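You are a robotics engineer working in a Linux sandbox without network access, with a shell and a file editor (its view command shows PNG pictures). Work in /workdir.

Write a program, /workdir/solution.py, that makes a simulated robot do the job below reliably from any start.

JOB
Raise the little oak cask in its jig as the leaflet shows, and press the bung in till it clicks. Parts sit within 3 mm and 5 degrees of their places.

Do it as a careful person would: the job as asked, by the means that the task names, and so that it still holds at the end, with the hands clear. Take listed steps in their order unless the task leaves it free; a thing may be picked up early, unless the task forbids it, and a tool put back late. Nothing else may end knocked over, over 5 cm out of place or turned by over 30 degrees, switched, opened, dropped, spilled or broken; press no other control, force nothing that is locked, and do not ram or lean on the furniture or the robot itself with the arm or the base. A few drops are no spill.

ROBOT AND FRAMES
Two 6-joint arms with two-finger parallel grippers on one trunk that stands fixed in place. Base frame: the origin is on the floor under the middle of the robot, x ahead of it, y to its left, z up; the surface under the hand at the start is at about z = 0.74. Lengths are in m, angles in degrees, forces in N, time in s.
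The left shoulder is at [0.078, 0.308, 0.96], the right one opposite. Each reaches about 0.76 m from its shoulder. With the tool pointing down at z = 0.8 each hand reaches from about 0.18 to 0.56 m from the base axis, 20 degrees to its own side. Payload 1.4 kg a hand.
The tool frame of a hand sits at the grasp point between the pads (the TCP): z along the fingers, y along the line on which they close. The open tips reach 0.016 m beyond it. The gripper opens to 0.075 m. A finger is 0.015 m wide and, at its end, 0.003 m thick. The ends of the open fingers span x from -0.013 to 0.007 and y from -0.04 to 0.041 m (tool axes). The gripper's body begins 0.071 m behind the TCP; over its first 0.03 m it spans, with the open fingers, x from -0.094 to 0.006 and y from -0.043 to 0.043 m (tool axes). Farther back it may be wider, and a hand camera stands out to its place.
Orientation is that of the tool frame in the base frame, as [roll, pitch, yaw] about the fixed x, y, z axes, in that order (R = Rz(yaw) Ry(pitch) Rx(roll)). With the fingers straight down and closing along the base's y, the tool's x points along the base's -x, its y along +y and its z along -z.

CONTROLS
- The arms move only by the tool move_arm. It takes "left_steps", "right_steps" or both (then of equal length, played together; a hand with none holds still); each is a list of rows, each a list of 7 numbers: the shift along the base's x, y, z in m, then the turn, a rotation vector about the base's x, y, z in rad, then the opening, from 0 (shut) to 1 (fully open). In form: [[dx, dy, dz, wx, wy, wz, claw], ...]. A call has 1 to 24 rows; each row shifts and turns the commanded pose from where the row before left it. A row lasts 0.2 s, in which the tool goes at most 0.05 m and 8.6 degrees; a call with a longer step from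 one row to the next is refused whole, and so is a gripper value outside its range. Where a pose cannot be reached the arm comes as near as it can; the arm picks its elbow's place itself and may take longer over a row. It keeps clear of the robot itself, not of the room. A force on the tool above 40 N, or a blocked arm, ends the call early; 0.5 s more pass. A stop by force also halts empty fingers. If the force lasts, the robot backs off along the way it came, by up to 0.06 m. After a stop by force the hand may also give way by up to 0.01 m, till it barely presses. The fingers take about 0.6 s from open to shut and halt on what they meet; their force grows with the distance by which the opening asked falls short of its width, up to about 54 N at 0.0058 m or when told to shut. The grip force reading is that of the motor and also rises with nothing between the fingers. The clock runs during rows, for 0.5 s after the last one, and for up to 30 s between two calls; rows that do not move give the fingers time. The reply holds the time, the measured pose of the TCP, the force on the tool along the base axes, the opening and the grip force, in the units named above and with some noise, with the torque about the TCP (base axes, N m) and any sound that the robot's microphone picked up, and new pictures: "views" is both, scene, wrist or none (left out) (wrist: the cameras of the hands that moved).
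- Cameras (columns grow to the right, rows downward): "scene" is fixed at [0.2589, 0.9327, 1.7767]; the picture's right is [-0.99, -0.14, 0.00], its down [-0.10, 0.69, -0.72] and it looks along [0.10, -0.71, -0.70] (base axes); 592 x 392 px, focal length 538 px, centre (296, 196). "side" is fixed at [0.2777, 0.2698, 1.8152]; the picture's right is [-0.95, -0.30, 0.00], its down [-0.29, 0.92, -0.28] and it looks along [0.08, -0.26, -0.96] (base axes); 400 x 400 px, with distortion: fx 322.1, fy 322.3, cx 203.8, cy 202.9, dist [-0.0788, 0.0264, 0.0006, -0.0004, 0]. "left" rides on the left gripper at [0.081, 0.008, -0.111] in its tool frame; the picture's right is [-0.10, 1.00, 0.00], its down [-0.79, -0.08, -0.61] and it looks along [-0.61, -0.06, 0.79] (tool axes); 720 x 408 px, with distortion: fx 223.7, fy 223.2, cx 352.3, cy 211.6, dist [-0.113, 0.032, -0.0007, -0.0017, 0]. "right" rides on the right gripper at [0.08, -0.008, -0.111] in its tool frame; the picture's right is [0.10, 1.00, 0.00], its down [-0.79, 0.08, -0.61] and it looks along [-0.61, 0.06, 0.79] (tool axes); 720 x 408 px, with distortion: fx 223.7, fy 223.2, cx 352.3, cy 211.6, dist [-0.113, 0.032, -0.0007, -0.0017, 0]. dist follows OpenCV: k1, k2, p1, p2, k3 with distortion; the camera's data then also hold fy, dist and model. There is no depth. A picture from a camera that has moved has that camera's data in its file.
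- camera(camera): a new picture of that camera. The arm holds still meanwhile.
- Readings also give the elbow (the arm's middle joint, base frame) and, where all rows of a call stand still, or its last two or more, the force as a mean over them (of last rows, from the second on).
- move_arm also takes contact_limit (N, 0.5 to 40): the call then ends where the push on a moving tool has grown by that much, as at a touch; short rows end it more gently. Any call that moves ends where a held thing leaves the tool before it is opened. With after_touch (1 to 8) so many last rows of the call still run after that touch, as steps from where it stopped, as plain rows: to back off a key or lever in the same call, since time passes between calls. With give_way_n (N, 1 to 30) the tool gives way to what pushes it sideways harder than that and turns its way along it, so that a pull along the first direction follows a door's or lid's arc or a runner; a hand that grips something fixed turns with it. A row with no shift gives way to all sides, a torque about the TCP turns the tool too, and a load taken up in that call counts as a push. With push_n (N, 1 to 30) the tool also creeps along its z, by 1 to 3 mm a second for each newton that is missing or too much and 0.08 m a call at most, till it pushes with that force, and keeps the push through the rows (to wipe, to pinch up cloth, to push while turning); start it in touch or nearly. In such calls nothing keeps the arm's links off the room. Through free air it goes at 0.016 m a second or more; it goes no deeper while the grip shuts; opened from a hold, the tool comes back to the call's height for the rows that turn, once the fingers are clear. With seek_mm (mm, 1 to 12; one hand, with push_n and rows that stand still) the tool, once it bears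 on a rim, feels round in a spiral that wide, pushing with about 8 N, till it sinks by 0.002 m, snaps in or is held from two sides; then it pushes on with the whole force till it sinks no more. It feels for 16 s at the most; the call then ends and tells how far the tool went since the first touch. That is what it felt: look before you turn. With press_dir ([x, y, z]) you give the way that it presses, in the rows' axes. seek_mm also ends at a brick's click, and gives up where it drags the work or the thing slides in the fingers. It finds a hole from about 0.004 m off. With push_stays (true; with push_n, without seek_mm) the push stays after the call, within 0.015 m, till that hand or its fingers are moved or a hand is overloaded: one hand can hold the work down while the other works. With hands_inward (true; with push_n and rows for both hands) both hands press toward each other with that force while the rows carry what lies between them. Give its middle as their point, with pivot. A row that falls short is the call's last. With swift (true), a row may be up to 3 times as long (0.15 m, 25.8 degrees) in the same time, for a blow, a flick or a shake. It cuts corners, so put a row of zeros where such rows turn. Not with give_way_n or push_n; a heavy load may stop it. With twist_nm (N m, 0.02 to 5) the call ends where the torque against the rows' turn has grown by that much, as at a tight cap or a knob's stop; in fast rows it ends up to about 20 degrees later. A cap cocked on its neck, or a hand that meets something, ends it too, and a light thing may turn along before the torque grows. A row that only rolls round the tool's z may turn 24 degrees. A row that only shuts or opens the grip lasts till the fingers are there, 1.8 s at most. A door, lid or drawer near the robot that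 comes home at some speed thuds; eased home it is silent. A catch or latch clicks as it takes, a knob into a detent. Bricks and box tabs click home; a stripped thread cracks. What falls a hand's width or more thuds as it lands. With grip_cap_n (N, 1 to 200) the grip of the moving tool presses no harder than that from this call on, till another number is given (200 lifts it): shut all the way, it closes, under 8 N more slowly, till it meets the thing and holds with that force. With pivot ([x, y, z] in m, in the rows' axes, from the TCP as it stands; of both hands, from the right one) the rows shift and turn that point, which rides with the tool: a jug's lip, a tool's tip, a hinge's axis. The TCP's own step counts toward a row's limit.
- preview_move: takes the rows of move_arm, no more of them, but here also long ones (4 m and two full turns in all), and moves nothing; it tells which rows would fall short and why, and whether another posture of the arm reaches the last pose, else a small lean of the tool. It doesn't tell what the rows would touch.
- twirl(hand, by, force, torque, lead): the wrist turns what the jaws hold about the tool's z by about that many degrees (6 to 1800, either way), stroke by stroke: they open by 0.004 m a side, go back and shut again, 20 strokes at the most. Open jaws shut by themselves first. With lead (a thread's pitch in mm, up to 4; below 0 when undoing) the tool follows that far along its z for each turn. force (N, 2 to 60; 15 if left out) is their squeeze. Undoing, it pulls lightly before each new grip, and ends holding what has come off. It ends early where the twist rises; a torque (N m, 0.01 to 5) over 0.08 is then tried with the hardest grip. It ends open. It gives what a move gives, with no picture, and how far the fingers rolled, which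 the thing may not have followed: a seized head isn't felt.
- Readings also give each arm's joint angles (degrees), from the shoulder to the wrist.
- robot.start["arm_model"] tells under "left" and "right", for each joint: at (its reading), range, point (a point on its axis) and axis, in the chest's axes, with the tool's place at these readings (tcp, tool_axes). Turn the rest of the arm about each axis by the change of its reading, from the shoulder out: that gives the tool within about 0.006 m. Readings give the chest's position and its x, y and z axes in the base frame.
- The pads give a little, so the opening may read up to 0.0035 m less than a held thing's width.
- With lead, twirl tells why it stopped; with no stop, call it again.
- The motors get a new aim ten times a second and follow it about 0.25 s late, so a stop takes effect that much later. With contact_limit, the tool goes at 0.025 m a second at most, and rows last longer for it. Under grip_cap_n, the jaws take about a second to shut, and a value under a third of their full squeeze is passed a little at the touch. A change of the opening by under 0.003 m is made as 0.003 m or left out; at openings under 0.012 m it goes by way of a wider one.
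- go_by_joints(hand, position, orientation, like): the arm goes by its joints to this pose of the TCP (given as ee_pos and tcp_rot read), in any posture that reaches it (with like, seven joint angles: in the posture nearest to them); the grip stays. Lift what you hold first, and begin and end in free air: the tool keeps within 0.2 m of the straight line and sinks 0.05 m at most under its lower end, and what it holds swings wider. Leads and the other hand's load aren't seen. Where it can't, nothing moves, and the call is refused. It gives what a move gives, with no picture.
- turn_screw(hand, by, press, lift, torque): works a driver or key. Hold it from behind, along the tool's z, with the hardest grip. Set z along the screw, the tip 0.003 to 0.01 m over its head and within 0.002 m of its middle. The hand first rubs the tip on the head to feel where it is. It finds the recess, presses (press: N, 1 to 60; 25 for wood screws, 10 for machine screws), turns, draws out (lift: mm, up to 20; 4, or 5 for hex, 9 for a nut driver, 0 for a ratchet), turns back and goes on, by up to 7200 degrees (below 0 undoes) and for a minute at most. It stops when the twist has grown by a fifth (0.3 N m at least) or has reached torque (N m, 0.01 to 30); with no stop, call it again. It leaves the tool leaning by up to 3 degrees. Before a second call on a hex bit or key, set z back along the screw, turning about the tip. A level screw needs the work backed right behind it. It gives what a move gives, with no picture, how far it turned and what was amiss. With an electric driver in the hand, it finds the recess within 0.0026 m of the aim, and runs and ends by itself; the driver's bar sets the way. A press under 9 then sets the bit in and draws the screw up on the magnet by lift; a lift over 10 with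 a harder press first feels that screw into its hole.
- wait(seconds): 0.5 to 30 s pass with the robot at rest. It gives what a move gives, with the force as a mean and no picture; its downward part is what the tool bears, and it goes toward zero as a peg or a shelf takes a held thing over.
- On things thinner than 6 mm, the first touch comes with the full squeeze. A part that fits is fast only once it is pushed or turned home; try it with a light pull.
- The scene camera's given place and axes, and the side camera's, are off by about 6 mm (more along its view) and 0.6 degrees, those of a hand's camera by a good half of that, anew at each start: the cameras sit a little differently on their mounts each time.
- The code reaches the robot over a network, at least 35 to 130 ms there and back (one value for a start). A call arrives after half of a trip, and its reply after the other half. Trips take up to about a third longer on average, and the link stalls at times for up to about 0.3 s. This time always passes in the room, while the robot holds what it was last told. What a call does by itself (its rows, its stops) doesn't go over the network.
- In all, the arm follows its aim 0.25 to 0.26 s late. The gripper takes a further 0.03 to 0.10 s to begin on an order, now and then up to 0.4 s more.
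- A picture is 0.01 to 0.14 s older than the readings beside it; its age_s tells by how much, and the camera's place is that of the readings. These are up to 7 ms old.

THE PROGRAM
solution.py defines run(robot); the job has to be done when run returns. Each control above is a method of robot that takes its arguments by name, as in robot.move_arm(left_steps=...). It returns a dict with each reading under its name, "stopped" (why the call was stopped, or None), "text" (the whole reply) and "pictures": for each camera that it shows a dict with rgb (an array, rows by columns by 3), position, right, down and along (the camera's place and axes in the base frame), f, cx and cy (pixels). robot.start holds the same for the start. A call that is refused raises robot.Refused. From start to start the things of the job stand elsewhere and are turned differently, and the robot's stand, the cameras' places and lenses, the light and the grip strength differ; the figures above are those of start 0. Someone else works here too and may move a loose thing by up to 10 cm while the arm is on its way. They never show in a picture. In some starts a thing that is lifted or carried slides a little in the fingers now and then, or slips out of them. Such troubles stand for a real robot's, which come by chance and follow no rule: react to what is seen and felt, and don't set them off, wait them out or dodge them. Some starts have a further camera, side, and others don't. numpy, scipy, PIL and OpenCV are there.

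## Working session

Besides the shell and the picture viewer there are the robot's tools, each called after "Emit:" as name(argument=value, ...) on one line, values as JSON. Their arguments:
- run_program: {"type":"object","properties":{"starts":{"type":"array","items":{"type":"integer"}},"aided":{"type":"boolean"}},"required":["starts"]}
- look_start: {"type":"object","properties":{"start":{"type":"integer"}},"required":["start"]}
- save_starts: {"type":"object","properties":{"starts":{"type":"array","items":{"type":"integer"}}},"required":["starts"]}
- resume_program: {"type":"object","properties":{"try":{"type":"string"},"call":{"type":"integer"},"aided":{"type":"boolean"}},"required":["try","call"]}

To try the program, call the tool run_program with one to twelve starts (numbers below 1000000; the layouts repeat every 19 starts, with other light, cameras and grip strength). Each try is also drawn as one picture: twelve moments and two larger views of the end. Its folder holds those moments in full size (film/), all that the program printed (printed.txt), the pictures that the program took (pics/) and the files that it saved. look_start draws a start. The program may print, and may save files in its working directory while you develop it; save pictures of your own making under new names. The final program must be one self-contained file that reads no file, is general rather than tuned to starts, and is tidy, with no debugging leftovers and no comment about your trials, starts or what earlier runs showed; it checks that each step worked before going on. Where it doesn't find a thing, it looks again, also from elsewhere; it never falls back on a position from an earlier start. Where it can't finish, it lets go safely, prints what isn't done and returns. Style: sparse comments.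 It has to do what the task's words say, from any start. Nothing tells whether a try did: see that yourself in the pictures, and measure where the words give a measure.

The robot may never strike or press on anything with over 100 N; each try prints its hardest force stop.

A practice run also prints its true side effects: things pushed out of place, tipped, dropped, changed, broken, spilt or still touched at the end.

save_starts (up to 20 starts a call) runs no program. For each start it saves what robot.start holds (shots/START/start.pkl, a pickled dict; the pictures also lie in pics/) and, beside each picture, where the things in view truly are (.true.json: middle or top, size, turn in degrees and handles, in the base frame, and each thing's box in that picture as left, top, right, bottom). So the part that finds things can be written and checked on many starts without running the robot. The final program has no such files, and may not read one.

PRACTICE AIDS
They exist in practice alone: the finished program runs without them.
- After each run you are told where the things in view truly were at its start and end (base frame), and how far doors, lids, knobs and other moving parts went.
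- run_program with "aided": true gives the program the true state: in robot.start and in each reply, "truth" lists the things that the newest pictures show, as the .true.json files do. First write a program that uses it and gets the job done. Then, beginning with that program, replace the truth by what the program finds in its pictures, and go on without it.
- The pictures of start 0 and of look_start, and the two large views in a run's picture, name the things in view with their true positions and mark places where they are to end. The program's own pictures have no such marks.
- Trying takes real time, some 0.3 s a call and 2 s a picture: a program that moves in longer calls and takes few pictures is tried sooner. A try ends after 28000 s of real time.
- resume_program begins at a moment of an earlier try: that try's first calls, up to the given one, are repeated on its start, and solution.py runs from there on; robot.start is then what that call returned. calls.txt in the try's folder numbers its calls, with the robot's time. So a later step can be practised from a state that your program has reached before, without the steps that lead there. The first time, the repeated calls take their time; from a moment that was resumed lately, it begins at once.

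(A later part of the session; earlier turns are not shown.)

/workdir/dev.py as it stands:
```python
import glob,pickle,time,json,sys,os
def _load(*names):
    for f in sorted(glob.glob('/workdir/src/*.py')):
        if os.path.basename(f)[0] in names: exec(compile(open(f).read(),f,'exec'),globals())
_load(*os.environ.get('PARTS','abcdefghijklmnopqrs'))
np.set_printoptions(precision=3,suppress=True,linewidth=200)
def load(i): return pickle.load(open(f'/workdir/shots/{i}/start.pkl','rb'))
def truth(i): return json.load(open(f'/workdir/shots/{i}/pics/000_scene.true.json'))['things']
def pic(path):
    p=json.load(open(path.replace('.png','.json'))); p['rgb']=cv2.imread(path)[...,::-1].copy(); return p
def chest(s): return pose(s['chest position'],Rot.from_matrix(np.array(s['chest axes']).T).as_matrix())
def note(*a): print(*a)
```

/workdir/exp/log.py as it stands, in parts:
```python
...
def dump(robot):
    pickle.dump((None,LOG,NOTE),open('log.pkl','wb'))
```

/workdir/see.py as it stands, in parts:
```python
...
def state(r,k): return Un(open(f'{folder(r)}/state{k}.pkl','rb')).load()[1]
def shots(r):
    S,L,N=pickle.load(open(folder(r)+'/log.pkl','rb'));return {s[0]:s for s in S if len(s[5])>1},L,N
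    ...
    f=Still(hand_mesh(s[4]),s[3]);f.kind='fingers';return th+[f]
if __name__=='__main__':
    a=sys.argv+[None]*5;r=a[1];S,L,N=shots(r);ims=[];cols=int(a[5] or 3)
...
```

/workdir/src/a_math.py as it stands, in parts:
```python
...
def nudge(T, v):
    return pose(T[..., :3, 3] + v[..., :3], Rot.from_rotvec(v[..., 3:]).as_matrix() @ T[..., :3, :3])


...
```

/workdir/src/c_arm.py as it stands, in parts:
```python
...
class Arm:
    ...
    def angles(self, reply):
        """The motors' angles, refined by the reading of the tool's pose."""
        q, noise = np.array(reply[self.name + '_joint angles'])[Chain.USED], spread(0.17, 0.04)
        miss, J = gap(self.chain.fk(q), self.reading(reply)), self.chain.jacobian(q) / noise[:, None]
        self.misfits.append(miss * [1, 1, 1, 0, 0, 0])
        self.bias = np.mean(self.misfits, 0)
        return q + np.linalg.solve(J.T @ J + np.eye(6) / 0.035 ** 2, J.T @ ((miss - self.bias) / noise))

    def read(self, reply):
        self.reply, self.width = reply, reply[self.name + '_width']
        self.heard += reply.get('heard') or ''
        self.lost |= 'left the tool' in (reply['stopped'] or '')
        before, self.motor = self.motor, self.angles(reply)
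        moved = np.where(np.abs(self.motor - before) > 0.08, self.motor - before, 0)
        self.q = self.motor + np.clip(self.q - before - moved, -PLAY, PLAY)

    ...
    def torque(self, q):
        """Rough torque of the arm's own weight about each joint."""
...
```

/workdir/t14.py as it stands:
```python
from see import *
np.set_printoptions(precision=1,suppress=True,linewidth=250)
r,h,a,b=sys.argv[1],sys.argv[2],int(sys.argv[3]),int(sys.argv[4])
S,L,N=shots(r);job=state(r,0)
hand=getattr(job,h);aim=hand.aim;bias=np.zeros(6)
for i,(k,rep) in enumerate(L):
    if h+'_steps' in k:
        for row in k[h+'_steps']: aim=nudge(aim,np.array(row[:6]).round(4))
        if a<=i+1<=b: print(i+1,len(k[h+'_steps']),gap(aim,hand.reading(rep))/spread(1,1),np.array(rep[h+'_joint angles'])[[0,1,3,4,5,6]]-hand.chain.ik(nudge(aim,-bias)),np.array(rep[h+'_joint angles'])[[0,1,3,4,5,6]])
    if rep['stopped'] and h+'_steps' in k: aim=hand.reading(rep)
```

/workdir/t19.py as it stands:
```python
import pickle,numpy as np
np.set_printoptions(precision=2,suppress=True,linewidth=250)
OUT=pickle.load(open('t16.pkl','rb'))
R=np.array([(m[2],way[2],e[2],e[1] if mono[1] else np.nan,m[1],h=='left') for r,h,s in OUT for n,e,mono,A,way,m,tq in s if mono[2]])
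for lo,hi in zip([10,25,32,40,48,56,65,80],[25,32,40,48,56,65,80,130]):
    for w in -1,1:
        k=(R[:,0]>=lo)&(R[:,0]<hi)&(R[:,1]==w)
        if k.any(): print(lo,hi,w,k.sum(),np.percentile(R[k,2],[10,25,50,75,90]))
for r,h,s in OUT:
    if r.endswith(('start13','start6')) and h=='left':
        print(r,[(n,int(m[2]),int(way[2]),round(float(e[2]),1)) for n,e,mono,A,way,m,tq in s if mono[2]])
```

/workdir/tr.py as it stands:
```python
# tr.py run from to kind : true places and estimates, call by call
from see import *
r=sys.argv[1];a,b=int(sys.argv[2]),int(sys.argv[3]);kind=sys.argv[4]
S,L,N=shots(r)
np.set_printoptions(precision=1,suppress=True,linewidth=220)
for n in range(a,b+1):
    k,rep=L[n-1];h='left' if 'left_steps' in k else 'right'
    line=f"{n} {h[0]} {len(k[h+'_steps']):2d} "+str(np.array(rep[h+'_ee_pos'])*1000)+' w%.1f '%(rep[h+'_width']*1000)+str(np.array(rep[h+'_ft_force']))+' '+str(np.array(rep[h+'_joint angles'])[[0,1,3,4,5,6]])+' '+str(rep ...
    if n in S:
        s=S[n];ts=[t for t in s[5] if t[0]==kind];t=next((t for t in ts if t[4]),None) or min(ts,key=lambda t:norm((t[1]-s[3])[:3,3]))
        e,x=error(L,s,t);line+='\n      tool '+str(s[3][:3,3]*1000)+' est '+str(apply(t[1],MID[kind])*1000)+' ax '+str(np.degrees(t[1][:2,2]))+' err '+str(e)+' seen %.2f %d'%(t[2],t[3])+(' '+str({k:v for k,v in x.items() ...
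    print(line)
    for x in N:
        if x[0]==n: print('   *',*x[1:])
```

```bash
cd /workdir && export OMP_NUM_THREADS=1 && cat >> see.py <<'E'
def rounded(v):
    v=np.array(v,float)[...,:6];return np.concatenate([v[...,:3].round(4),np.radians(np.degrees(v[...,3:]).round(2))],-1)
E
python3 - <<'E'
s=open('/workdir/see.py').read()
i=s.index("if __name__");j=s.index("def rounded")
open('/workdir/see.py','w').write(s[:i]+s[j:]+s[i:j])
E
sed -i 's/np.array(row\[:6\]).round(4)/rounded(row)/' t14.py t16.py; python3 t14.py 024_start13 left 502 533 | cut -c1-140 | awk 'NR%2==1'; python3 -W ignore t16.py 024 | cut -c5-200; python3 t19.py | head -13; cat tapstat.py
```

```text
502 3 [-2.1  2.6 -2.1  0.4  0.2 -0. ] [-0.  -0.7  1.4 -0.4  0.2 -0.1] [38.6 50.4 47.3 44.6 81.9 -4.1]
504 3 [-1.4  0.7 -5.6  0.6  0.5 -0.2] [ 0.1  0.3  0.3  0.1  0.2 -0.2] [38.6 51.8 45.4 45.7 81.9 -4.1]
506 3 [-1.8  1.7 -4.9  0.6  0.4 -0. ] [ 0.  -0.1  1.  -0.1  0.2 -0.1] [38.5 52.  44.6 46.9 81.9 -4.1]
508 3 [-3.4  2.1 -5.   0.7  0.4 -0.1] [ 0.1 -0.8  2.2 -0.7  0.2 -0.2] [38.6 51.8 44.6 46.9 81.9 -4. ]
510 3 [-3.6  1.8 -6.5  0.6  0.6 -0.1] [ 0.1 -0.6  2.2 -0.8  0.1 -0.1] [38.6 52.3 44.5 46.9 81.9 -4. ]
512 1 [-3.6  2.5 -7.   0.8  0.5 -0. ] [ 0.1 -0.8  2.6 -0.9  0.3 -0.1] [38.7 52.3 44.6 46.9 82.2 -4. ]
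514 3 [-2.3  2.2 -8.5  0.5  0.6  0.1] [-0.  -0.5  2.4 -1.2  0.   0.1] [38.6 53.4 44.3 46.1 82.1 -3.2]
516 3 [-2.6  1.7 -6.   0.7  0.4 -0.2] [ 0.1 -0.3  1.6 -0.5  0.2 -0.2] [38.6 54.  42.8 47.4 81.7 -3.9]
518 3 [-1.5  1.6 -6.6  0.6  0.6  0.1] [-0.   0.1  1.  -0.4  0.1 -0. ] [39.1 54.9 41.1 48.4 82.4 -4. ]
520 3 [-3.   1.8 -5.3  0.6  0.5 -0. ] [ 0.1 -0.5  1.7 -0.5  0.2  0. ] [39.1 55.3 39.7 49.8 82.4 -4.2]
522 1 [-2.9  1.8 -5.1  0.6  0.5 -0. ] [ 0.1 -0.5  1.6 -0.5  0.2  0. ] [39.1 55.3 39.6 49.8 82.4 -4.2]
524 3 [-3.   1.1 -3.9  0.8  0.8 -0.2] [ 0.2  0.7 -1.   1.4  0.1 -0.1] [39.2 57.7 36.  51.4 82.8 -3. ]
526 3 [-2.5  1.9  1.4  0.4  0.2 -0.1] [ 0.  -0.6  0.4  0.5  0.1 -0.1] [38.9 58.2 33.9 52.9 82.9 -3. ]
528 3 [-1.1  3.8 -5.8  0.4  0.6  0.3] [-0.2 -0.9  2.7 -1.   0.   0.1] [39.5 59.3 33.4 53.1 83.2 -2.7]
530 1 [-3.4  2.7  5.3  0.3  0.1 -0.1] [ 0.1 -1.5  1.5  0.2  0.2 -0.1] [39.5 59.7 29.8 55.5 83.2 -2.7]
532 8 [ 2.9 -0.2  5.3 -0.3 -0.8  0. ] [-0.1  2.9 -6.8  3.   0.2 -0.1] [39.3 62.  14.6 62.6 83.2 -2.7]
start0 left 8 53 offset [-0.48  0.22  0.39 -0.01  0.01  0.06] rms before [0.14 0.29 0.46 0.42 0.19 0.2 ] after [0.15 0.21 0.39 0.41 0.19 0.21]
start0 left 824 12 offset [-0.65 -0.3   0.73 -0.06  0.01  0.06] rms before [0.13 0.24 0.33 0.56 0.13 0.18] after [0.13 0.18 0.33 0.54 0.13 0.13]
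start0 right 2 77 offset [-0.43  0.33  0.37 -0.11  0.11  0.03] rms before [0.12 0.28 0.52 0.48 0.23 0.18] after [0.11 0.28 0.42 0.38 0.22 0.18]
start0 right 810 16 offset [ 0.16 -0.08  1.15 -0.08 -0.2   0.12] rms before [0.15 0.26 0.3  0.24 0.14 0.16] after [0.13 0.21 0.24 0.24 0.16 0.14]
start10 left 8 37 offset [-0.43 -0.49  0.23  0.    0.04 -0.21] rms before [0.19 0.25 0.48 0.45 0.22 0.22] after [0.2  0.23 0.49 0.43 0.19 0.25]
start10 right 2 52 offset [-0.17  0.29  0.89 -0.    0.02  0.08] rms before [0.14 0.84 0.39 0.34 0.11 0.21] after [0.14 0.85 0.34 0.28 0.11 0.2 ]
start11 left 155 54 offset [ 0.12 -0.11  0.37  0.02 -0.04  0.06] rms before [0.12 0.22 0.43 0.38 0.21 0.21] after [0.11 0.22 0.43 0.37 0.22 0.19]
start11 right 2 20 offset [ 0.09 -0.04  0.79 -0.02 -0.   -0.06] rms before [0.17 0.19 0.3  0.29 0.13 0.18] after [0.17 0.19 0.21 0.25 0.13 0.18]
start11 right 80 9 offset [ 0.64  0.13  1.05  0.19 -0.08 -0.06] rms before [0.01 0.24 0.26 0.18 0.21 0.15] after [0.07 0.19 0.21 0.18 0.22 0.16]
start11 right 103 6 offset [ 1.08  0.46  0.72  0.32 -0.19  0.04] rms before [0.08 0.29 0.14 0.41 0.07 0.22] after [0.02 0.18 0.2  0.16 0.03 0.1 ]
start11 right 120 52 offset [ 0.12 -0.13  0.74 -0.06 -0.09  0.06] rms before [0.08 0.35 0.37 0.32 0.13 0.17] after [0.08 0.35 0.37 0.3  0.13 0.16]
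start11 right 713 47 offset [-0.19 -0.36  0.18  0.02 -0.05  0.01] rms before [0.08 0.25 0.26 0.29 0.21 0.14] after [0.1  0.21 0.24 0.27 0.22 0.12]
start13 left 9 64 offset [-0.4   0.22  0.51  0.01  0.05  0.  ] rms before [0.19 0.35 0.62 0.44 0.21 0.19] after [0.2  0.34 0.61 0.42 0.21 0.2 ]
start13 right 3 34 offset [ 0.1  -0.15  1.59 -0.07 -0.12  0.01] rms before [0.14 0.26 0.44 0.45 0.14 0.17] after [0.13 0.26 0.37 0.39 0.13 0.16]
start15 left 8 54 offset [ 0.2  -0.11  1.1  -0.09 -0.17 -0.11] rms before [0.14 0.26 0.42 0.37 0.16 0.2 ] after [0.13 0.23 0.39 0.35 0.16 0.22]
start15 right 2 87 offset [ 0.23  0.05  0.41  0.04 -0.07  0.02] rms before [0.13 0.27 0.51 0.48 0.24 0.21] after [0.13 0.27 0.5  0.48 0.24 0.21]
start4 left 8 51 offset [-0.66 -0.82  0.47  0.01  0.08 -0.09] rms before [0.16 0.24 0.48 0.49 0.18 0.17] after [0.24 0.22 0.45 0.44 0.19 0.18]
start4 left 908 12 offset [ 0.06 -0.06  1.55 -0.11 -0.31  0.03] rms before [0.12 0.32 0.37 0.3  0.12 0.17] after [0.13 0.14 0.34 0.22 0.07 0.15]
start4 right 2 83 offset [ 0.54  0.24  0.29  0.03 -0.07  0.03] rms before [0.12 0.26 0.41 0.38 0.19 0.2 ] after [0.13 0.26 0.35 0.37 0.19 0.21]
start4 right 832 26 offset [ 3.24  1.35  3.94  0.33 -1.22  0.18] rms before [0.28 0.37 0.68 0.86 0.41 0.27] after [0.25 0.25 0.42 0.29 0.52 0.23]
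start6 left 8 52 offset [-0.26 -0.58  1.24 -0.06 -0.1  -0.17] rms before [0.15 0.82 0.69 0.63 0.43 0.36] after [0.16 0.81 0.63 0.58 0.41 0.38]
start6 right 2 90 offset [ 0.02  0.4   0.56 -0.02 -0.06  0.11] rms before [0.18 0.27 0.52 0.38 0.19 0.23] after [0.19 0.26 0.48 0.35 0.2  0.25]
start6 right 832 11 offset [-2.34 -1.27 -3.6  -0.66  0.68  0.77] rms before [ nan 1.01 1.2  0.84  nan  nan] after [ nan 0.8  1.18 0.69  nan  nan]
start8 left 8 19 offset [-0.11 -0.17  0.77  0.03 -0.05 -0.09] rms before [0.1  0.35 0.66 0.61 0.16 0.18] after [0.11 0.34 0.62 0.56 0.17 0.2 ]
start8 left 380 21 offset [ 0.47  0.32  2.92 -0.17 -0.4   0.03] rms before [0.11 0.49 0.65 0.35 0.2  0.14] after [0.08 0.3  0.64 0.37 0.15 0.17]
start8 right 2 23 offset [ 0.29  0.44  1.3   0.03 -0.06  0.07] rms before [0.1  0.24 0.6  0.51 0.12 0.17] after [0.11 0.24 0.53 0.52 0.13 0.18]
start8 right 238 26 offset [ 0.16 -0.18  1.31  0.08 -0.08  0.01] rms before [0.09 0.21 0.42 0.37 0.2  0.16] after [0.12 0.18 0.38 0.37 0.22 0.18]
25 32 -1 3 [-1.33 -0.75  0.21  0.39  0.5 ]
32 40 -1 13 [-0.76 -0.33 -0.07  0.9   2.23]
32 40 1 5 [0.46 0.52 0.56 0.8  1.42]
40 48 -1 52 [-1.17 -0.67  0.02  0.34  0.81]
40 48 1 6 [-0.7  -0.58 -0.05  0.47  0.61]
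48 56 -1 119 [-0.81 -0.46 -0.19  0.19  0.64]
48 56 1 27 [-0.82 -0.64 -0.08  0.22  0.39]
56 65 -1 189 [-0.66 -0.4  -0.08  0.22  0.49]
56 65 1 130 [-0.51 -0.34 -0.09  0.25  0.56]
65 80 -1 76 [-0.77 -0.53 -0.23  0.03  0.2 ]
65 80 1 133 [-0.45 -0.28 -0.05  0.17  0.43]
80 130 -1 53 [-0.57 -0.36 -0.09  0.02  0.1 ]
80 130 1 93 [-0.39 -0.26 -0.08  0.1   0.27]
import pickle,sys,glob,numpy as np
np.set_printoptions(precision=2,suppress=True,linewidth=200)
T=[]
for r in sys.argv[1:]:
    for f in glob.glob(f'runs/{r}*/taps.pkl'): T+=pickle.load(open(f,'rb'))
C=np.array([t[3] for t in T]);Q=np.array([t[4] for t in T]);print(len(T))
if len(T)<20:
    for t in T: print(t[0],t[1],t[3],t[4])
for j in range(6):
    for lo,hi in (0,0),(1e-6,.15),(.15,.3),(.3,.6),(.6,2):
        m=(abs(C[:,j])>=lo)&(abs(C[:,j])<=hi)
        if m.sum():
            s=np.where(C[m,j]==0,1,np.sign(C[m,j]));e=(Q[m,j]-C[m,j])*s
            print('J',j+1,lo,hi,'n',m.sum(),'mean err %.2f sd %.2f max %.2f'%(e.mean(),e.std(),abs(e).max()))
```

```bash
cd /workdir && export OMP_NUM_THREADS=1 && cat > t22.py <<'E'
from see import *
import warnings;warnings.simplefilter('ignore')
OUT=[]
for d in sorted(sum([glob.glob('runs/'+a+'_*') for a in sys.argv[1:]],[])):
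    r=d[5:];S,L,N=shots(r);job=state(r,0);taps={t[0]:t for t in pickle.load(open(d+'/taps.pkl','rb'))}
    for h in 'left','right':
        hand=getattr(job,h);aim=hand.aim;ch=hand.chain;mprev=hand.motor;aprev=ch.ik(aim)
        for i,(k,rep) in enumerate(L):
            if rep['stopped']: break
            if h+'_steps' in k:
                As=[]
                for v in rounded(k[h+'_steps']): aim=nudge(aim,v);As.append(aim)
                qs=ch.ik(np.array(As));hand.misfits=[];m=hand.angles(rep)
                if i+1 in taps and len(qs)==3: OUT.append((mprev,aprev,qs[0],qs[-1],m,hand.torque(m),taps[i+1][3],int(r.split('start')[1])*2+(h=='left')))
                mprev=m;aprev=qs[-1]
pickle.dump(OUT,open('t22.pkl','wb'));print(len(OUT))
E
python3 t22.py 024; cat > t23.py <<'E'
import pickle,numpy as np,cv2
from dev import *
O=pickle.load(open('t22.pkl','rb'));m0,a0,kick,rest,m1,tq,want,who=[np.array(x) for x in zip(*O)]
dr=-DROOP*tq
im=np.full((900,1500,3),255,'u1')
for k,j in enumerate([1,2,3]):
  for row in 0,1:
    ox,oy=250+500*k,225+450*row
    for g in range(-4,5):
        cv2.line(im,(ox+g*55,oy-200),(ox+g*55,oy+200),(210,)*3 if g else (0,0,0));cv2.line(im,(ox-240,oy+g*50),(ox+240,oy+g*50),(210,)*3 if g else (0,0,0))
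    sel=(want[:,j]!=0) if row==0 else (want[:,j]==0)
    x=(kick-m0-dr)[sel,j];y=(m1-m0)[sel,j];z=(rest-m0-dr)[sel,j]
    for a,b,c,q in zip(x,y,z,m0[sel,2]):
        if np.isfinite(a+b): cv2.circle(im,(int(ox+a*55),int(oy-b*100)),1,(255,0,0) if q>50 else (0,0,255),-1)
    cv2.putText(im,f'J{j+1} '+['wanted','idle'][row],(ox-240,oy-190),0,.6,(0,0,0))
cv2.imwrite('v/a.png',im)
E
python3 t23.py
```

```text
1704
```

View /workdir/v/a.png

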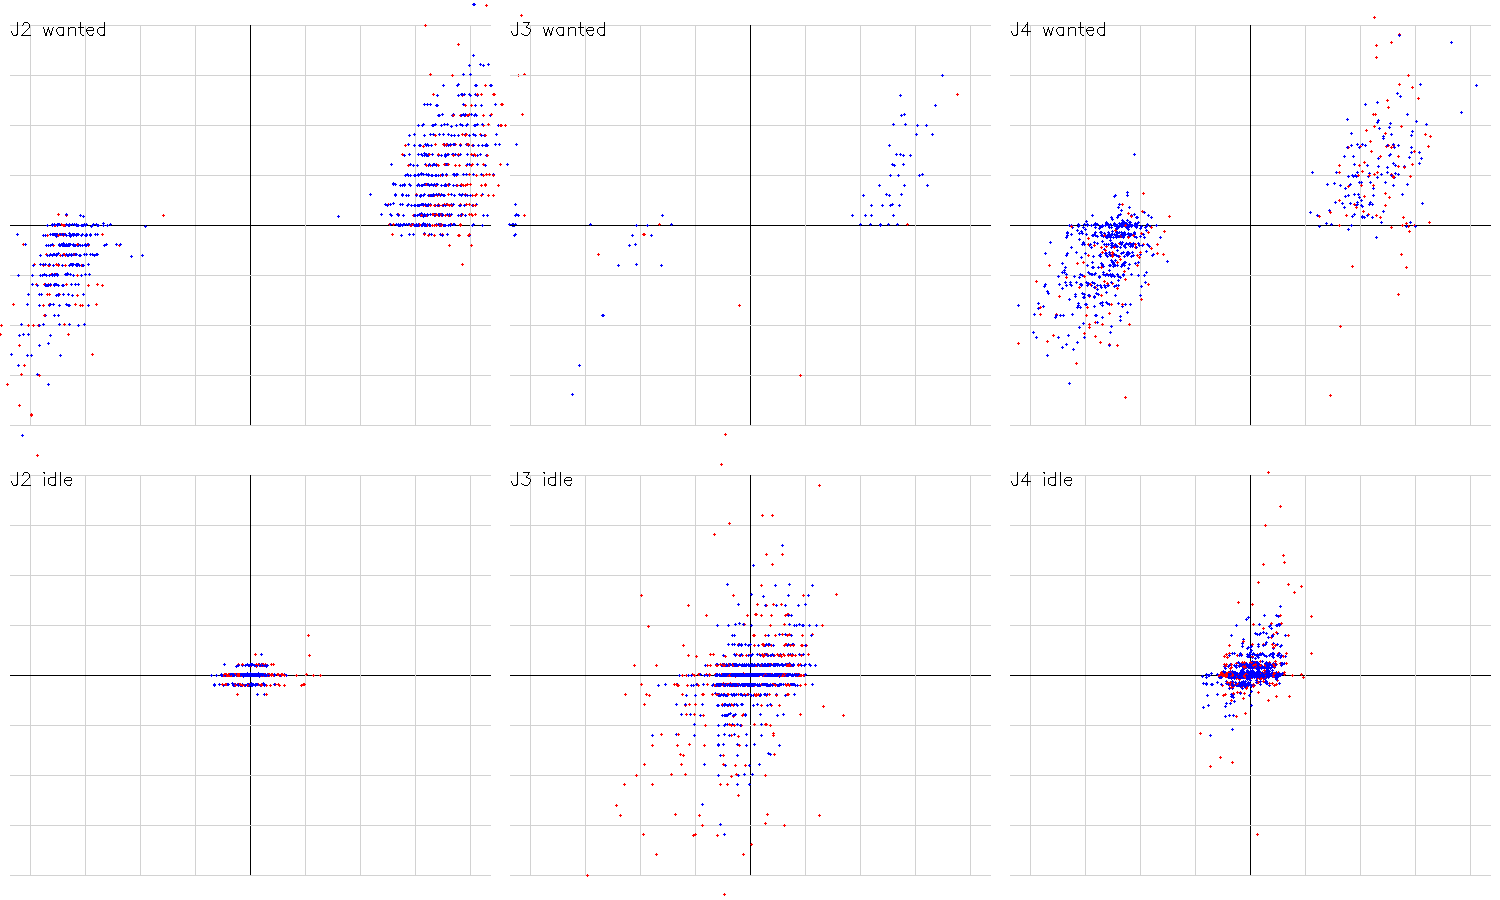

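```bash
cd /workdir && export OMP_NUM_THREADS=1 && cat > t24.py <<'E'
import pickle,numpy as np
from dev import *
np.set_printoptions(precision=2,suppress=True,linewidth=250)
O=pickle.load(open('t22.pkl','rb'));m0,a0,kick,rest,m1,tq,want,who=[np.array(x) for x in zip(*O)]
dr=-DROOP*tq;y=m1-m0
ok=np.isfinite(kick+rest+a0).all(1)
j=2;sel=ok&(want[:,j]==0)
print('share moved',np.mean(abs(y[sel,j])>.25),'rms',y[sel,j].std())
for a in -1,0,1:
  for b in -1,0,1:
    s=sel&(np.sign(want[:,1])==a)&(np.sign(want[:,3])==b)
    if s.sum()>5:
        x=(kick-m0-dr)[s,j];c=np.polyfit(x,y[s,j],1)
        print('J2',a,'J4',b,s.sum(),'moved %.2f mean %.2f rms %.2f'%(np.mean(abs(y[s,j])>.25),y[s,j].mean(),np.sqrt(np.mean(y[s,j]**2))),'fit',c,'rest %.2f'%np.std(y[s,j]-np.polyval(c,x)))
X=np.c_[(kick-m0-dr)[:,2],(a0-m0-dr)[:,2],(kick-m0-dr)[:,[1,3,4,5]],np.ones(len(y))]
for lo,hi in (0,42),(42,52),(52,62),(62,200):
    s=sel&(m0[:,2]>lo)&(m0[:,2]<=hi);c=np.linalg.lstsq(X[s],y[s,j],rcond=None)[0];print(lo,hi,s.sum(),c,y[s,j].std(),(y[s,j]-X[s]@c).std())
for w in np.unique(who):
    s=sel&(who==w);c=np.linalg.lstsq(X[s][:,[0,2,6]],y[s,j],rcond=None)[0];print(w//2,w%2,s.sum(),c,y[s,j].std().round(2),(y[s,j]-X[s][:,[0,2,6]]@c).std().round(2))
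for j in range(6):
  for sg in -1,1:
    s=ok&(np.sign(want[:,j])==sg)
    x=(kick-m0-dr)[s,j]*sg;A=np.c_[x,abs(tq[s,j]),np.ones(s.sum())];c=np.linalg.lstsq(A,y[s,j]*sg,rcond=None)[0]
    print('J',j+1,sg,s.sum(),'gain %.2f stiction %.2f + %.2f*load (load %.1f)'%(c[0],-c[2]/c[0],-c[1]/c[0],abs(tq[s,j]).mean()),'rest %.2f'%(y[s,j]*sg-A@c).std(),'err now %.2f %.2f'%(((y-want)[s,j]*sg).mean(),(y-want)[s,j].std()))
E
python3 t24.py
```

```text
share moved 0.18776758409785932 rms 0.4414116622543523
J2 -1 J4 -1 73 moved 0.25 mean -0.00 rms 0.65 fit [0.46 0.13] rest 0.57
J2 -1 J4 0 236 moved 0.22 mean -0.04 rms 0.36 fit [ 0.31 -0.03] rest 0.32
J2 -1 J4 1 30 moved 0.40 mean -0.09 rms 0.78 fit [ 0.67 -0.13] rest 0.69
J2 0 J4 -1 232 moved 0.10 mean -0.00 rms 0.23 fit [0.24 0.04] rest 0.20
J2 0 J4 0 318 moved 0.11 mean 0.01 rms 0.18 fit [0.16 0.01] rest 0.17
J2 0 J4 1 74 moved 0.14 mean -0.10 rms 0.34 fit [ 0.34 -0.08] rest 0.24
J2 1 J4 -1 228 moved 0.19 mean -0.04 rms 0.33 fit [ 0.15 -0.03] rest 0.32
J2 1 J4 0 355 moved 0.24 mean -0.10 rms 0.60 fit [ 0.52 -0.11] rest 0.53
J2 1 J4 1 89 moved 0.34 mean -0.20 rms 0.80 fit [ 0.14 -0.21] rest 0.77
0 42 95 [ 0.48 -0.02 -0.06 -0.14 -0.01 -0.07 -0.2 ] 1.1921411518359104 1.0865156181850038
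42 52 418 [ 0.4  -0.09 -0.02 -0.04  0.01 -0.01 -0.02] 0.5392857361984371 0.474663646019181
52 62 697 [ 0.19 -0.01 -0.   -0.01 -0.    0.01 -0.02] 0.24122181086714278 0.22782751516268054
62 200 425 [ 0.09  0.02 -0.01 -0.01  0.   -0.   -0.02] 0.13858318824888072 0.13319788137686653
0 0 157 [ 0.22 -0.01 -0.05] 0.28 0.27
0 1 171 [ 0.31  0.   -0.01] 0.28 0.26
4 0 184 [ 0.13 -0.   -0.04] 0.2 0.19
4 1 125 [ 0.27 -0.01 -0.09] 0.25 0.24
6 0 203 [ 0.13 -0.01 -0.02] 0.25 0.24
6 1 111 [ 0.39 -0.02  0.03] 0.51 0.48
8 0 41 [-0.26 -0.01 -0.16] 0.2 0.19
8 1 56 [ 0.48 -0.11  0.05] 1.06 0.95
10 0 40 [ 0.03 -0.02  0.13] 0.29 0.28
10 1 69 [ 0.   -0.02  0.14] 0.27 0.27
11 0 13 [ 0.24 -0.   -0.01] 0.06 0.06
13 0 65 [ 0.12 -0.01 -0.08] 0.29 0.29
13 1 137 [ 0.3  -0.04 -0.11] 0.94 0.9
15 0 134 [ 0.22  0.   -0.02] 0.19 0.18
15 1 129 [0.3  0.   0.05] 0.2 0.19
J 1 -1 39 gain 0.90 stiction 0.33 + -0.00*load (load 0.0) rest 0.11 err now 0.10 0.15
J 1 1 66 gain 0.87 stiction 0.27 + -0.00*load (load 0.0) rest 0.10 err now 0.15 0.14
J 2 -1 379 gain 0.53 stiction 1.82 + 0.08*load (load 10.0) rest 0.34 err now 0.12 0.33
J 2 1 691 gain 0.43 stiction -1.73 + 0.40*load (load 10.2) rest 0.41 err now 0.08 0.39
J 3 -1 21 gain 0.70 stiction 2.27 + -0.10*load (load 5.5) rest 0.31 err now -0.06 0.50
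J 3 1 48 gain 0.89 stiction -1.46 + 0.65*load (load 5.4) rest 0.35 err now -0.01 0.41
J 4 -1 581 gain 0.37 stiction 1.21 + 0.76*load (load 0.6) rest 0.29 err now -0.05 0.28
J 4 1 203 gain 0.35 stiction 0.42 + 0.58*load (load 0.6) rest 0.44 err now 0.19 0.46
J 5 -1 448 gain 0.41 stiction 0.95 + 2.97*load (load 0.1) rest 0.21 err now 0.09 0.21
J 5 1 510 gain 0.41 stiction 1.32 + 0.12*load (load 0.1) rest 0.19 err now 0.05 0.19
J 6 -1 580 gain 0.51 stiction 0.99 + 29.39*load (load 0.0) rest 0.18 err now 0.07 0.16
J 6 1 588 gain 0.57 stiction 1.13 + -35.74*load (load 0.0) rest 0.15 err now 0.06 0.14
```

```bash
cd /workdir && export OMP_NUM_THREADS=1 && sed -n 1,60p runs/024_start11/notes.txt | cut -c1-170; python3 tr.py 024_start11 72 80 bottom | cut -c1-200; python3 tr.py 024_start11 96 102 bottom | cut -c1-200;  python3 tr.py 024_start11 113 120 bottom | cut -c1-200
```

```text
0 STEP 0 () 1
21 STEP 1 ('foot hoop',) 32
21 plan 0.01481 right small hoop [375.8 138.2] lean 25 [  0.   0. 150.]
35 grip small hoop [ 0.7  0.   1.1 -0.   0.4 -0. ] 0.0009
37 held small hoop 0.9889 295 0.001 [ 53.1   3.2  23.6 114.  113.1 -26.3]
38 way [0.] [  0.   0. 160.] [  0.   0. 160.] [  0.   0. 160.] [73.3 70.6 66.7]
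40 held small hoop 0.9685 303 0.0007 [ 53.1   3.   24.1 115.5 115.  -25.5]
44 stair 48 [ 0.6  0.5 -1.   0.1  0.1  0. ] 0.9405
49 stair 17 [-0.1  0.2  0.5  0.3  0.3  0.5] 0.8983
61 stair 3 [ 0.2 -0.2 -0.1 -0.1 -0.1  0.2] 0.92
65 let go small hoop 0.8986 269 [ 0.3 -0.1  0.  -0.1  0.   0.2]
65 STEP 2 ('foot hoop',) 40
65 STEP 3 ('bottom',) 40
65 plan 0.03821 right bottom [433.2   9.5] lean 30 [0. 0. 0.]
74 grip bottom [ 0.4 -0.   0.4  0.  -0.  -0. ] 0.0631
76 held bottom 0.9201 233 0.0631 [ -4.   -0.3  41.    0.1 150.2   0.7]
77 setback stopped in row 8 (right hand): the held thing left the tool; the commanded pose is now the measured one
79 dropped bottom [435.2  12.3 788.4] [433.3  10.2 739.8]
82 plan 0.02146 right bottom [417.2  -9.4] lean 25 [0. 0. 0.]
87 setback it has been moved
87 plan 0.0274 right bottom [379.  37.] lean 25 [0. 0. 0.]
96 grip bottom [ 0.8 -0.   1.3  0.   0.2 -0. ] 0.0631
98 held bottom 0.9362 232 0.0631 [ -3.7  -0.3  42.3  -0.1 154.9   0.4]
99 way [0.] [0. 0. 0.] [0. 0. 0.] [0. 0. 0.] [58.3 56.7 54.6]
100 setback stopped in row 6 (right hand): the held thing left the tool; the commanded pose is now the measured one
102 dropped bottom [443.4   3.4 830.4] [379.3  37.3 739.8]
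105 plan 0.02699 right bottom [405.   39.7] lean 25 [0. 0. 0.]
114 grip bottom [ 0.9 -0.   0.9  0.   0.4 -0. ] 0.0631
116 held bottom 0.9071 229 0.0631 [ -3.5  -0.3  41.9  -0.3 154.9   0.5]
117 setback stopped in row 8 (right hand): the held thing left the tool; the commanded pose is now the measured one
119 dropped bottom [407.   42.  787.6] [405.1  40.1 739.8]
122 plan 0.01889 right bottom [388.   28.2] lean 25 [0. 0. 0.]
131 grip bottom [0.1 0.  0.3 0.  0.3 0. ] 0.0631
133 held bottom 0.9514 229 0.0631 [ -3.8  -0.3  41.1  -0.3 154.8   0.4]
134 way [0.] [0. 0. 0.] [0. 0. 0.] [0. 0. 0.] [58.5 56.9 54.9]
136 held bottom 0.9556 223 0.0631 [ -3.9  -0.3  41.2  -0.4 154.8   0.6]
141 stair 14 [-1.3  0.2 -1.7 -0.2  0.1  0.1] 0.9412
149 stair 3 [-0.4 -0.9 -2.  -0.5  0.1 -0. ] 0.9451
153 let go bottom 0.946 222 [-0.6 -0.4 -0.  -0.   0.   0.1]
153 STEP 4 ('bottom',) 66
153 STEP 5 ('waist hoop',) 66
153 plan 0.02738 left large hoop [402.2 295.6] lean 30 [  -0.   -0. -100.]
163 grip large hoop [ 0.4 -0.  -1.7  0.  -0.1  0. ] 0.0008
165 held large hoop 0.9334 389 0.0008 [  58.3   -3.3   20.6 -111.3  110.6   31.2]
166 way [0.] [  -0.   -0. -160.] [  -0.   -0. -160.] [  -0.   -0. -160.] [59.4 57.5 55. ]
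169 held large hoop 0.9421 383 0.0008 [  58.2   -3.1   20.8 -110.9  110.3   31.8]
177 stair 15 [-0.8 -0.3 -0.8  0.1  0.3 -0.4] 0.9457
190 stair 3 [ 0.4 -0.7 -1.6 -0.5  0.3 -1. ] 0.9294
194 let go large hoop 0.9446 375 [ 0.2 -0.1  0.1  0.   0.  -1. ]
194 STEP 6 ('waist hoop',) 80
194 STEP 7 (20,) 80
194 plan 4.604 left stave [516.2 313.2] lean 44 [0.  1.8 0. ]
208 grip stave [-0.1  0.  -0.9  0.  -0.1  0. ] 0.0087
210 held stave 0.949 77 0.0086 [ -0.6   2.6 142.9 102.5 100.1 -41.3]
211 way [0.6] [-2.  -1.5 -0. ] [-3.2 -1.5 -0. ] [-10.   -4.   -0.3] [39.9 40.4 61.8]
214 held stave 0.9485 139 0.0081 [ -0.5   2.1 143.  103.   97.4 -41.1]
236 stair 21 [-1.9 -0.6  0.  -1.5 -0.6  1. ] 0.8973
245 stair 13 [ 1.8 -2.7  3.9 -1.8 -0.9  0.7] 0.9015
254 stair 6 [ 1.7 -4.9 10.6 -2.  -0.4  0.7] 0.8907
254 floor [-0.3 -0.1] [-0.4  0.8 -0. ] [-0.8 -0.4 -4. ]
72 r  1 [427.    9.3 779.9] w75.0 [-0.8 -1.2 -0.7] [ 43.8  47.6  84.3  31.5 111.8  50.1] 
73 r  2 [427.    9.4 780.1] w63.1 [-0.5 -0.2 -0.5] [ 43.8  47.6  84.3  31.5 111.8  50.1] 
74 r  2 [427.    9.6 780.1] w63.1 [-0.9 -0.3 -0.8] [ 43.8  47.6  84.3  31.5 111.8  50.1] 
   * grip bottom [ 0.4 -0.   0.4  0.  -0.  -0. ] 0.0631
75 r  8 [426.9   8.8 799.6] w63.1 [ 0.5  0.7 -2.3] [ 43.7  45.7  82.8  35.1 111.9  50.1] 
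76 r  1 [427.3   8.8 800.1] w63.1 [-0.4  0.6 -2.4] [ 43.7  45.7  82.8  35.1 111.9  50.1] 
      tool [429.5  10.6 799.9] est [433.5   9.9 775.9] ax [0.  0.8] err [ 5.5 -3.1 -0.1] seen 0.92 233 {'yaw': -99.0, 'tilt': 1, 'foot_top_z': [0.759, 0.794]}
   * held bottom 0.9200826898018734 233 0.0631 [ -4.   -0.3  41.    0.1 150.2   0.7]
77 r  9 [430.3   8.9 829.7] w40.1 [ 1.3 -0.2 -1.9] [ 43.1  42.7  80.9  39.  110.9  50. ] stopped in row 8 (right hand): the held 
   * setback stopped in row 8 (right hand): the held thing left the tool; the commanded pose is now the measured one
78 r  1 [429.9   9.  829.4] w20.1 [-0.6 -0.6 -0.9] [ 43.2  42.7  80.9  39.  111.   50. ] 
79 r  2 [430.    9.  829.5] w75.0 [ 1.1  1.  -0.2] [ 43.2  42.7  81.   39.  111.   50. ] 
   * dropped bottom [435.2  12.3 788.4] [433.3  10.2 739.8]
80 r 11 [431.7   9.9 871.9] w75.0 [-0.2  0.3 -1.4] [ 43.2  40.   75.7  46.6 111.   50. ] 
96 r  2 [373.5  34.9 782.5] w63.1 [-0.2 -0.8 -0.2] [ 49.1  45.1  87.3  33.7 107.3  49.4] 
   * grip bottom [ 0.8 -0.   1.3  0.   0.2 -0. ] 0.0631
97 r  8 [372.3  34.1 800.6] w63.1 [-0.7 -0.5 -2.9] [ 49.1  43.3  86.1  37.2 107.3  49.3] 
98 r  1 [372.4  34.3 800.8] w63.1 [ 0.9 -0.7 -3. ] [ 49.1  43.3  86.1  37.2 107.3  49.3] 
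      tool [375.3  37.  799.4] est [378.8  36.9 774.1] ax [0.5 0.5] err [ 5.8 -3.1 -0.9] seen 0.94 232 {'yaw': -91.0, 'tilt': 1, 'foot_top_z': [0.757, 0.792]}
   * held bottom 0.9362290221393307 232 0.0631 [ -3.7  -0.3  42.3  -0.1 154.9   0.4]
99 r  9 [372.6  33.5 827.3] w63.1 [ 0.3 -0.4 -2.4] [ 49.   40.6  84.2  41.5 107.2  49.2] 
   * way [0.] [0. 0. 0.] [0. 0. 0.] [0. 0. 0.] [58.3 56.7 54.6]
100 r 20 [437.7  -0.3 872.1] w23.3 [-0.5 -0.3 -0.4] [ 40.7  43.4  69.   52.4 106.3  40.6] stopped in row 6 (right hand): the held 
   * setback stopped in row 6 (right hand): the held thing left the tool; the commanded pose is now the measured one
101 r  1 [437.5   0.2 872.4] w0.0 [0.5 1.  0.8] [ 40.8  43.4  69.   52.4 106.3  40.6] 
102 r  2 [437.7   0.1 872.5] w75.0 [-0.7 -0.3 -0.4] [ 40.7  43.4  69.   52.4 106.3  40.6] 
   * dropped bottom [443.4   3.4 830.4] [379.3  37.3 739.8]
113 r  2 [400.   38.3 781.9] w63.1 [-1.9 -1.9  0.3] [ 47.   49.2  79.9  36.7 107.2  48.9] 
114 r  2 [400.   38.4 782. ] w63.1 [-1.8 -2.   0.1] [ 47.   49.2  79.9  36.7 107.2  48.9] 
   * grip bottom [ 0.9 -0.   0.9  0.   0.4 -0. ] 0.0631
115 r  8 [401.2  34.1 799.4] w63.1 [-1.   0.1 -2.4] [ 46.5  47.2  79.3  39.4 107.3  48.3] 
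116 r  1 [401.3  34.2 799.6] w63.1 [-1.  -0.2 -2.1] [ 46.5  47.2  79.3  39.4 107.3  48.3] 
      tool [402.3  38.5 798.5] est [405.8  38.4 773.6] ax [0.1 0.5] err [ 5.8 -2.6 -0.4] seen 0.91 229 {'yaw': -93.0, 'tilt': 0, 'foot_top_z': [0.757, 0.792]}
   * held bottom 0.9071183196106576 229 0.0631 [ -3.5  -0.3  41.9  -0.3 154.9   0.5]
117 r  9 [403.4  38.2 830.9] w48.3 [ 0.5  1.2 -2.4] [ 46.5  44.6  76.4  43.8 106.8  48.3] stopped in row 8 (right hand): the held 
   * setback stopped in row 8 (right hand): the held thing left the tool; the commanded pose is now the measured one
118 r  1 [402.3  36.7 830.6] w28.3 [-1.5 -1.2  0.3] [ 46.6  44.7  76.3  44.2 106.9  48.3] 
119 r  2 [402.4  36.8 830.7] w75.0 [-0.9 -1.3 -0.6] [ 46.5  44.7  76.3  44.2 106.9  48.3] 
   * dropped bottom [407.   42.  787.6] [405.1  40.1 739.8]
120 r 11 [403.3  37.2 872.7] w75.0 [-1.3 -0.1 -2.4] [ 46.5  42.1  71.1  51.7 106.9  48.2] 
```

```bash
cd /workdir && export OMP_NUM_THREADS=1 && cat slips.py; grep -H "left the tool" runs/0*/notes.txt | cut -c1-60; grep -H "^[0-9]* dropped" runs/0*/notes.txt | cut -c1-120; grep -c " grip " runs/02[14]*/notes.txt
```

```text
from see import *
np.set_printoptions(precision=0,suppress=True,linewidth=200)
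for f in sorted(glob.glob('runs/0*/notes.txt')):
    r=f.split('/')[1]
    if r<sys.argv[1]: continue
    try: S,L,N=pickle.load(open(f'runs/{r}/log.pkl','rb'))
    except Exception as e: continue
    base=N[0][0];grips=[n for n in N if n[1]=='grip'];out=[]
    for i,(k,a) in enumerate(L):
        if a['stopped'] and 'left the tool' in a['stopped']:
            h='left' if 'left_steps' in k else 'right';g=[n for n in grips if n[0]<=base+i]
            if g:
                b=L[g[-1][0]-base-1][1];out.append(f"{g[-1][2]} #{len(g)} after {a['time_s']-b['time_s']:.1f}s {(np.array(a[h+'_ee_pos'])-b[h+'_ee_pos'])*1000}")
            else: out.append('?')
    print(r,len(grips),'grips',out)
runs/017_start3/notes.txt:35 FAIL Halted('stopped in row 8 (
runs/020_start2/notes.txt:386 setback stopped in row 7 (righ
runs/021_start3/notes.txt:160 setback stopped in row 6 (left
runs/021_start3/notes.txt:193 setback stopped in row 11 (lef
runs/021_start7/notes.txt:95 setback stopped in row 7 (left 
runs/022_start6/notes.txt:26 setback stopped in row 7 (right
runs/023_start8/notes.txt:59 FAIL Halted('stopped in row 1 (
runs/024_start0/notes.txt:807 setback stopped in row 3 (righ
runs/024_start11/notes.txt:77 setback stopped in row 8 (righ
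runs/024_start11/notes.txt:100 setback stopped in row 6 (rig
runs/024_start11/notes.txt:117 setback stopped in row 8 (rig
runs/024_start11/notes.txt:710 setback stopped in row 9 (rig
runs/024_start8/notes.txt:235 setback stopped in row 8 (righ
runs/020_start2/notes.txt:150 dropped large hoop [376.9 316.9 740.4] [377.1 316.4 740.3]
runs/020_start2/notes.txt:389 dropped stave [ 509.9 -354.6  771.4] [ 510.1 -354.1  747.7]
runs/021_start3/notes.txt:163 dropped stave [511.7 316.4 794.9] [507.4 314.7 748. ]
runs/021_start5/notes.txt:557 dropped large hoop [ 406.2 -243.5  741.3] [ 405.  -244.2  740.1]
runs/021_start5/notes.txt:571 dropped large hoop [ 404.  -243.1  740.2] [ 404.1 -242.6  740.1]
runs/021_start5/notes.txt:585 dropped large hoop [ 404.1 -242.1  740.6] [ 404.2 -242.6  740.1]
runs/021_start5/notes.txt:599 dropped large hoop [ 405.6 -242.   741.5] [ 404.1 -242.7  740.2]
runs/021_start7/notes.txt:98 dropped large hoop [396.7 321.5 780.5] [394.9 322.8 740.2]
runs/022_start6/notes.txt:28 dropped head [ 376.9 -108.8  787.5] [ 375.  -110.9  740.4]
runs/024_start0/notes.txt:809 dropped small hoop [545.7 -48.6 889. ] [ 391.1 -431.4  740. ]
runs/024_start11/notes.txt:79 dropped bottom [435.2  12.3 788.4] [433.3  10.2 739.8]
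runs/024_start11/notes.txt:102 dropped bottom [443.4   3.4 830.4] [379.3  37.3 739.8]
runs/024_start11/notes.txt:119 dropped bottom [407.   42.  787.6] [405.1  40.1 739.8]
runs/024_start11/notes.txt:712 dropped large hoop [ 417.6 -251.7  786.5] [ 416.  -250.6  740.1]
runs/024_start11/notes.txt:917 dropped bung [ 569.4 -367.5  739.7] [ 568.6 -367.1  739.1]
runs/024_start11/notes.txt:931 dropped bung [ 568.7 -368.4  740.7] [ 567.8 -367.6  739.9]
runs/024_start11/notes.txt:945 dropped bung [ 569.  -367.2  740.6] [ 568.3 -368.   739.9]
runs/024_start11/notes.txt:959 dropped bung [ 569.6 -367.   740.7] [ 568.5 -366.7  740. ]
runs/024_start8/notes.txt:237 dropped stave [514.5  89.  783.9] [508.4  85.9 748. ]
runs/024_start8/notes.txt:422 dropped stave [532.8 199.4 769.1] [509.  199.1 748.1]
runs/024_start8/notes.txt:448 dropped stave [523.7 198.3 767.9] [509.  199.1 748.2]
runs/021_start1/notes.txt:16
runs/021_start2/notes.txt:14
runs/021_start3/notes.txt:5
runs/021_start5/notes.txt:20
runs/021_start7/notes.txt:6
runs/021_start9/notes.txt:16
runs/024_start0/notes.txt:14
runs/024_start10/notes.txt:11
runs/024_start11/notes.txt:25
runs/024_start13/notes.txt:10
runs/024_start15/notes.txt:16
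runs/024_start4/notes.txt:17
runs/024_start6/notes.txt:17
runs/024_start8/notes.txt:10
```

```bash
cd /workdir && export OMP_NUM_THREADS=1 && python3 slips.py 017 | grep -v "\[\]"; python3 tr.py 024_start0 795 812 "small hoop" | cut -c1-200; python3 tr.py 024_start8 232 240 stave | cut -c1-200
```

```text
017_start3 1 grips ['small hoop #1 after 2.1s [ 1.  1. 41.]']
020_start2 14 grips ['stave #8 after 2.0s [-1. -0. 23.]']
021_start3 5 grips ['stave #4 after 4.3s [-13.  -1.  46.]', 'stave #5 after 23.7s [-68. -24. 111.]']
021_start7 6 grips ['large hoop #3 after 2.2s [ 2. -0. 41.]']
022_start6 3 grips ['head #1 after 5.8s [ 3.  0. 47.]']
023_start8 1 grips ['head #1 after 55.1s [ 171. -390.    6.]']
024_start0 14 grips ['small hoop #14 after 58.0s [209. 375. 151.]']
024_start11 25 grips ['bottom #2 after 6.0s [ 3. -1. 50.]', 'bottom #3 after 9.4s [ 64. -35.  90.]', 'bottom #4 after 5.8s [ 3. -0. 49.]', 'large hoop #17 after 6.2s [ 6. -4. 47.]']
024_start8 10 grips ['stave #5 after 1.9s [ 2.  1. 36.]']
795 r  1 [555.1 -98.8 931.3] w0.0 [-3.2 -1.1 -2. ] [20.8 40.5 64.  43.2 85.8  0.6] 
      tool [557.2 -96.1 926.3] est [543.  -44.9 897.7] ax [-0.7  9.5] err [2.  4.1 0.7] seen 0.94 187 {'yaw': -40.0, 'tilt': 9, 'foot_top_z': [0.877, 0.917]}
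   * regained stave 0.6019108280254777 0.7532051282051283 [-0.6  1.6 -0.2  1.4  0.2 -0.4]
796 r  9 [ 554.8 -106.8  928.1] w0.3 [ 3.8  2.1 -0.2] [18.  37.3 71.3 36.6 80.1  3. ] 
797 r  1 [ 554.8 -106.9  928.1] w0.3 [4.5 3.2 0.1] [18.  37.3 71.4 36.6 80.   3. ] 
      tool [ 555.7 -102.   923.2] est [543.5 -48.  899.3] ax [-0.2  4.5] err [1.5 4.  1.3] seen 0.95 188 {'yaw': -43.0, 'tilt': 5, 'foot_top_z': [0.885, 0.912]}
   * regained stave 0.572623264103496 0.7043602346154043 [-0.3  0.2 -1.2  1.1 -1.3 -2.6]
798 r  3 [ 554.7 -106.1  932.2] w0.3 [-2.3 -1.2 -1.4] [18.1 36.8 71.3 36.8 80.6  3.8] 
799 r  3 [ 554.2 -106.3  932.3] w0.3 [-3.3 -0.6 -2.3] [18.2 36.9 71.2 37.1 80.8  4.1] 
800 r  3 [ 554.9 -106.6  932.6] w0.0 [-3.4 -0.4 -2.8] [18.2 36.9 71.2 37.  80.8  3.3] 
801 r  3 [ 555.  -106.5  932.6] w0.0 [-2.4 -0.6 -1.3] [18.3 36.9 71.1 36.9 81.   3.4] 
802 r  3 [ 555.6 -107.9  929.6] w0.0 [-3.6  0.3 -1.7] [17.7 37.3 71.1 36.8 79.6  3.4] 
803 r  3 [ 556.8 -106.9  931.5] w0.0 [-2.8  0.3 -1.4] [17.8 37.3 70.8 36.8 79.6  2.7] 
804 r  3 [ 557.5 -107.5  926.2] w0.0 [-3.3 -0.2 -1.9] [17.5 38.2 70.4 36.9 79.   2.7] 
805 r  1 [ 557.5 -107.6  926.3] w0.0 [-3.5 -0.2 -1.8] [17.5 38.2 70.4 36.9 79.   2.7] 
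      tool [ 558.5 -102.5  922.4] est [544.8 -48.1 899.7] ax [1.2 3.5] err [1.8 3.9 0.7] seen 0.96 196 {'yaw': -41.0, 'tilt': 3, 'foot_top_z': [0.887, 0.911]}
   * stair (1.5, 2, 3) [-1.  -0.9 -3.3 -2.3  0.1  0.2] 0.9562278595711038
806 r  1 [ 557.6 -107.7  926.5] w0.0 [-3.4 -0.1 -2. ] [17.5 38.2 70.4 36.9 79.   2.7] 
      tool [ 558.5 -102.6  922.6] est [544.5 -48.3 899.8] ax [1.5 3.6] err [1.5 3.7 0.8] seen 0.94 197 {'yaw': -41.0, 'tilt': 4, 'foot_top_z': [0.887, 0.911]}
   * regained stave 0.5542667638783366 0.7000884893141973 [-0.1 -0.   0.   0.   0.5 -0.4]
807 r  3 [ 558.7 -106.   923.5] w0.0 [-0.1 -0.4 -0.6] [17.7 38.8 69.9 36.9 79.   2.4] stopped in row 3 (right hand): the held 
   * setback stopped in row 3 (right hand): the held thing left the tool; the commanded pose is now the measured one
808 r  1 [ 558.7 -105.9  923.7] w0.0 [-0.9  0.6 -0.8] [17.7 38.8 69.9 36.9 79.   2.4] 
809 r  2 [ 558.8 -105.9  923.8] w19.9 [-0.1 -0.1 -0.4] [17.7 38.8 69.9 36.9 79.   2.4] 
   * dropped small hoop [545.7 -48.6 889. ] [ 391.1 -431.4  740. ]
810 r 11 [ 559.2 -105.5  963.7] w19.9 [-6.2 -1.8 -1.3] [17.7 38.5 61.3 45.5 79.   2.4] 
811 r 20 [ 346.  -424.6  971.2] w19.9 [ 3.2 -0.2  0.4] [-20.7  16.6  87.3  74.5  91.7 -14.3] 
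812 r  1 [ 345.9 -424.6  971.2] w19.9 [ 2.8 -1.1  1.5] [-20.7  16.6  87.3  74.5  91.7 -14.3] 
      tool [ 353.7 -417.2  967.4] est [544.  -45.7 763.9] ax [0.1 0. ] err [ 3.   4.3 -0.1] seen 0.97 41 {'yaw': -64.0, 'tilt': 0, 'foot_top_z': [0.756, 0.772]}
232 r  1 [513.7  84.1 903. ] w27.9 [ 1.1  0.5 -0.2] [ 30.4  55.9  51.4  37.3  42.8 -44. ] 
233 r  2 [513.1  84.3 903.2] w8.4 [0.2 0.1 0.4] [ 30.5  55.9  51.4  37.4  42.7 -44. ] 
234 r  2 [513.1  84.3 903.2] w8.4 [-0.1 -0.2  0.2] [ 30.5  55.9  51.4  37.4  42.7 -44. ] 
   * grip stave [ 0.9  0.  -0.  -0.   0.3 -0. ] 0.0084
235 r  8 [515.   84.9 939.3] w0.0 [ 0.2 -0.9 -1.6] [ 30.6  54.   47.2  41.6  43.2 -44.4] stopped in row 8 (right hand): the held 
   * setback stopped in row 8 (right hand): the held thing left the tool; the commanded pose is now the measured one
236 r  1 [514.9  85.3 939. ] w0.0 [1.  0.4 0.1] [ 30.6  54.1  47.2  41.6  43.2 -44.4] 
237 r  2 [515.1  85.  939.1] w27.9 [ 0.2 -0.8  0.2] [ 30.6  54.   47.2  41.5  43.2 -44.4] 
   * dropped stave [514.5  89.  783.9] [508.4  85.9 748. ]
238 r 11 [516.   86.3 979.8] w27.9 [-6.8 -4.9 -2.2] [ 30.6  56.4  33.8  52.   43.2 -44.4] 
239 r 21 [400.8  86.3 958.2] w27.9 [4.7 4.6 1.9] [ 50.9  40.4  56.6  57.2 106.2  37.4] 
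240 r  1 [400.7  86.3 958.2] w27.9 [4.3 5.  0.9] [ 50.9  40.4  56.6  57.2 106.2  37.5] 
      tool [408.6  79.1 948.4] est [503.   84.6 817.9] ax [-0.7 -0.1] err [-3.  -4.4 -0.1] seen 0.98 51 {'yaw': -90.0, 'tilt': 3, 'foot_top_z': [0.748, 0.888]}
   * plan 2.3064273449373722 right stave [507.9  84.7] lean 52.999999999999986 [ 0.  -1.5  0. ]
```

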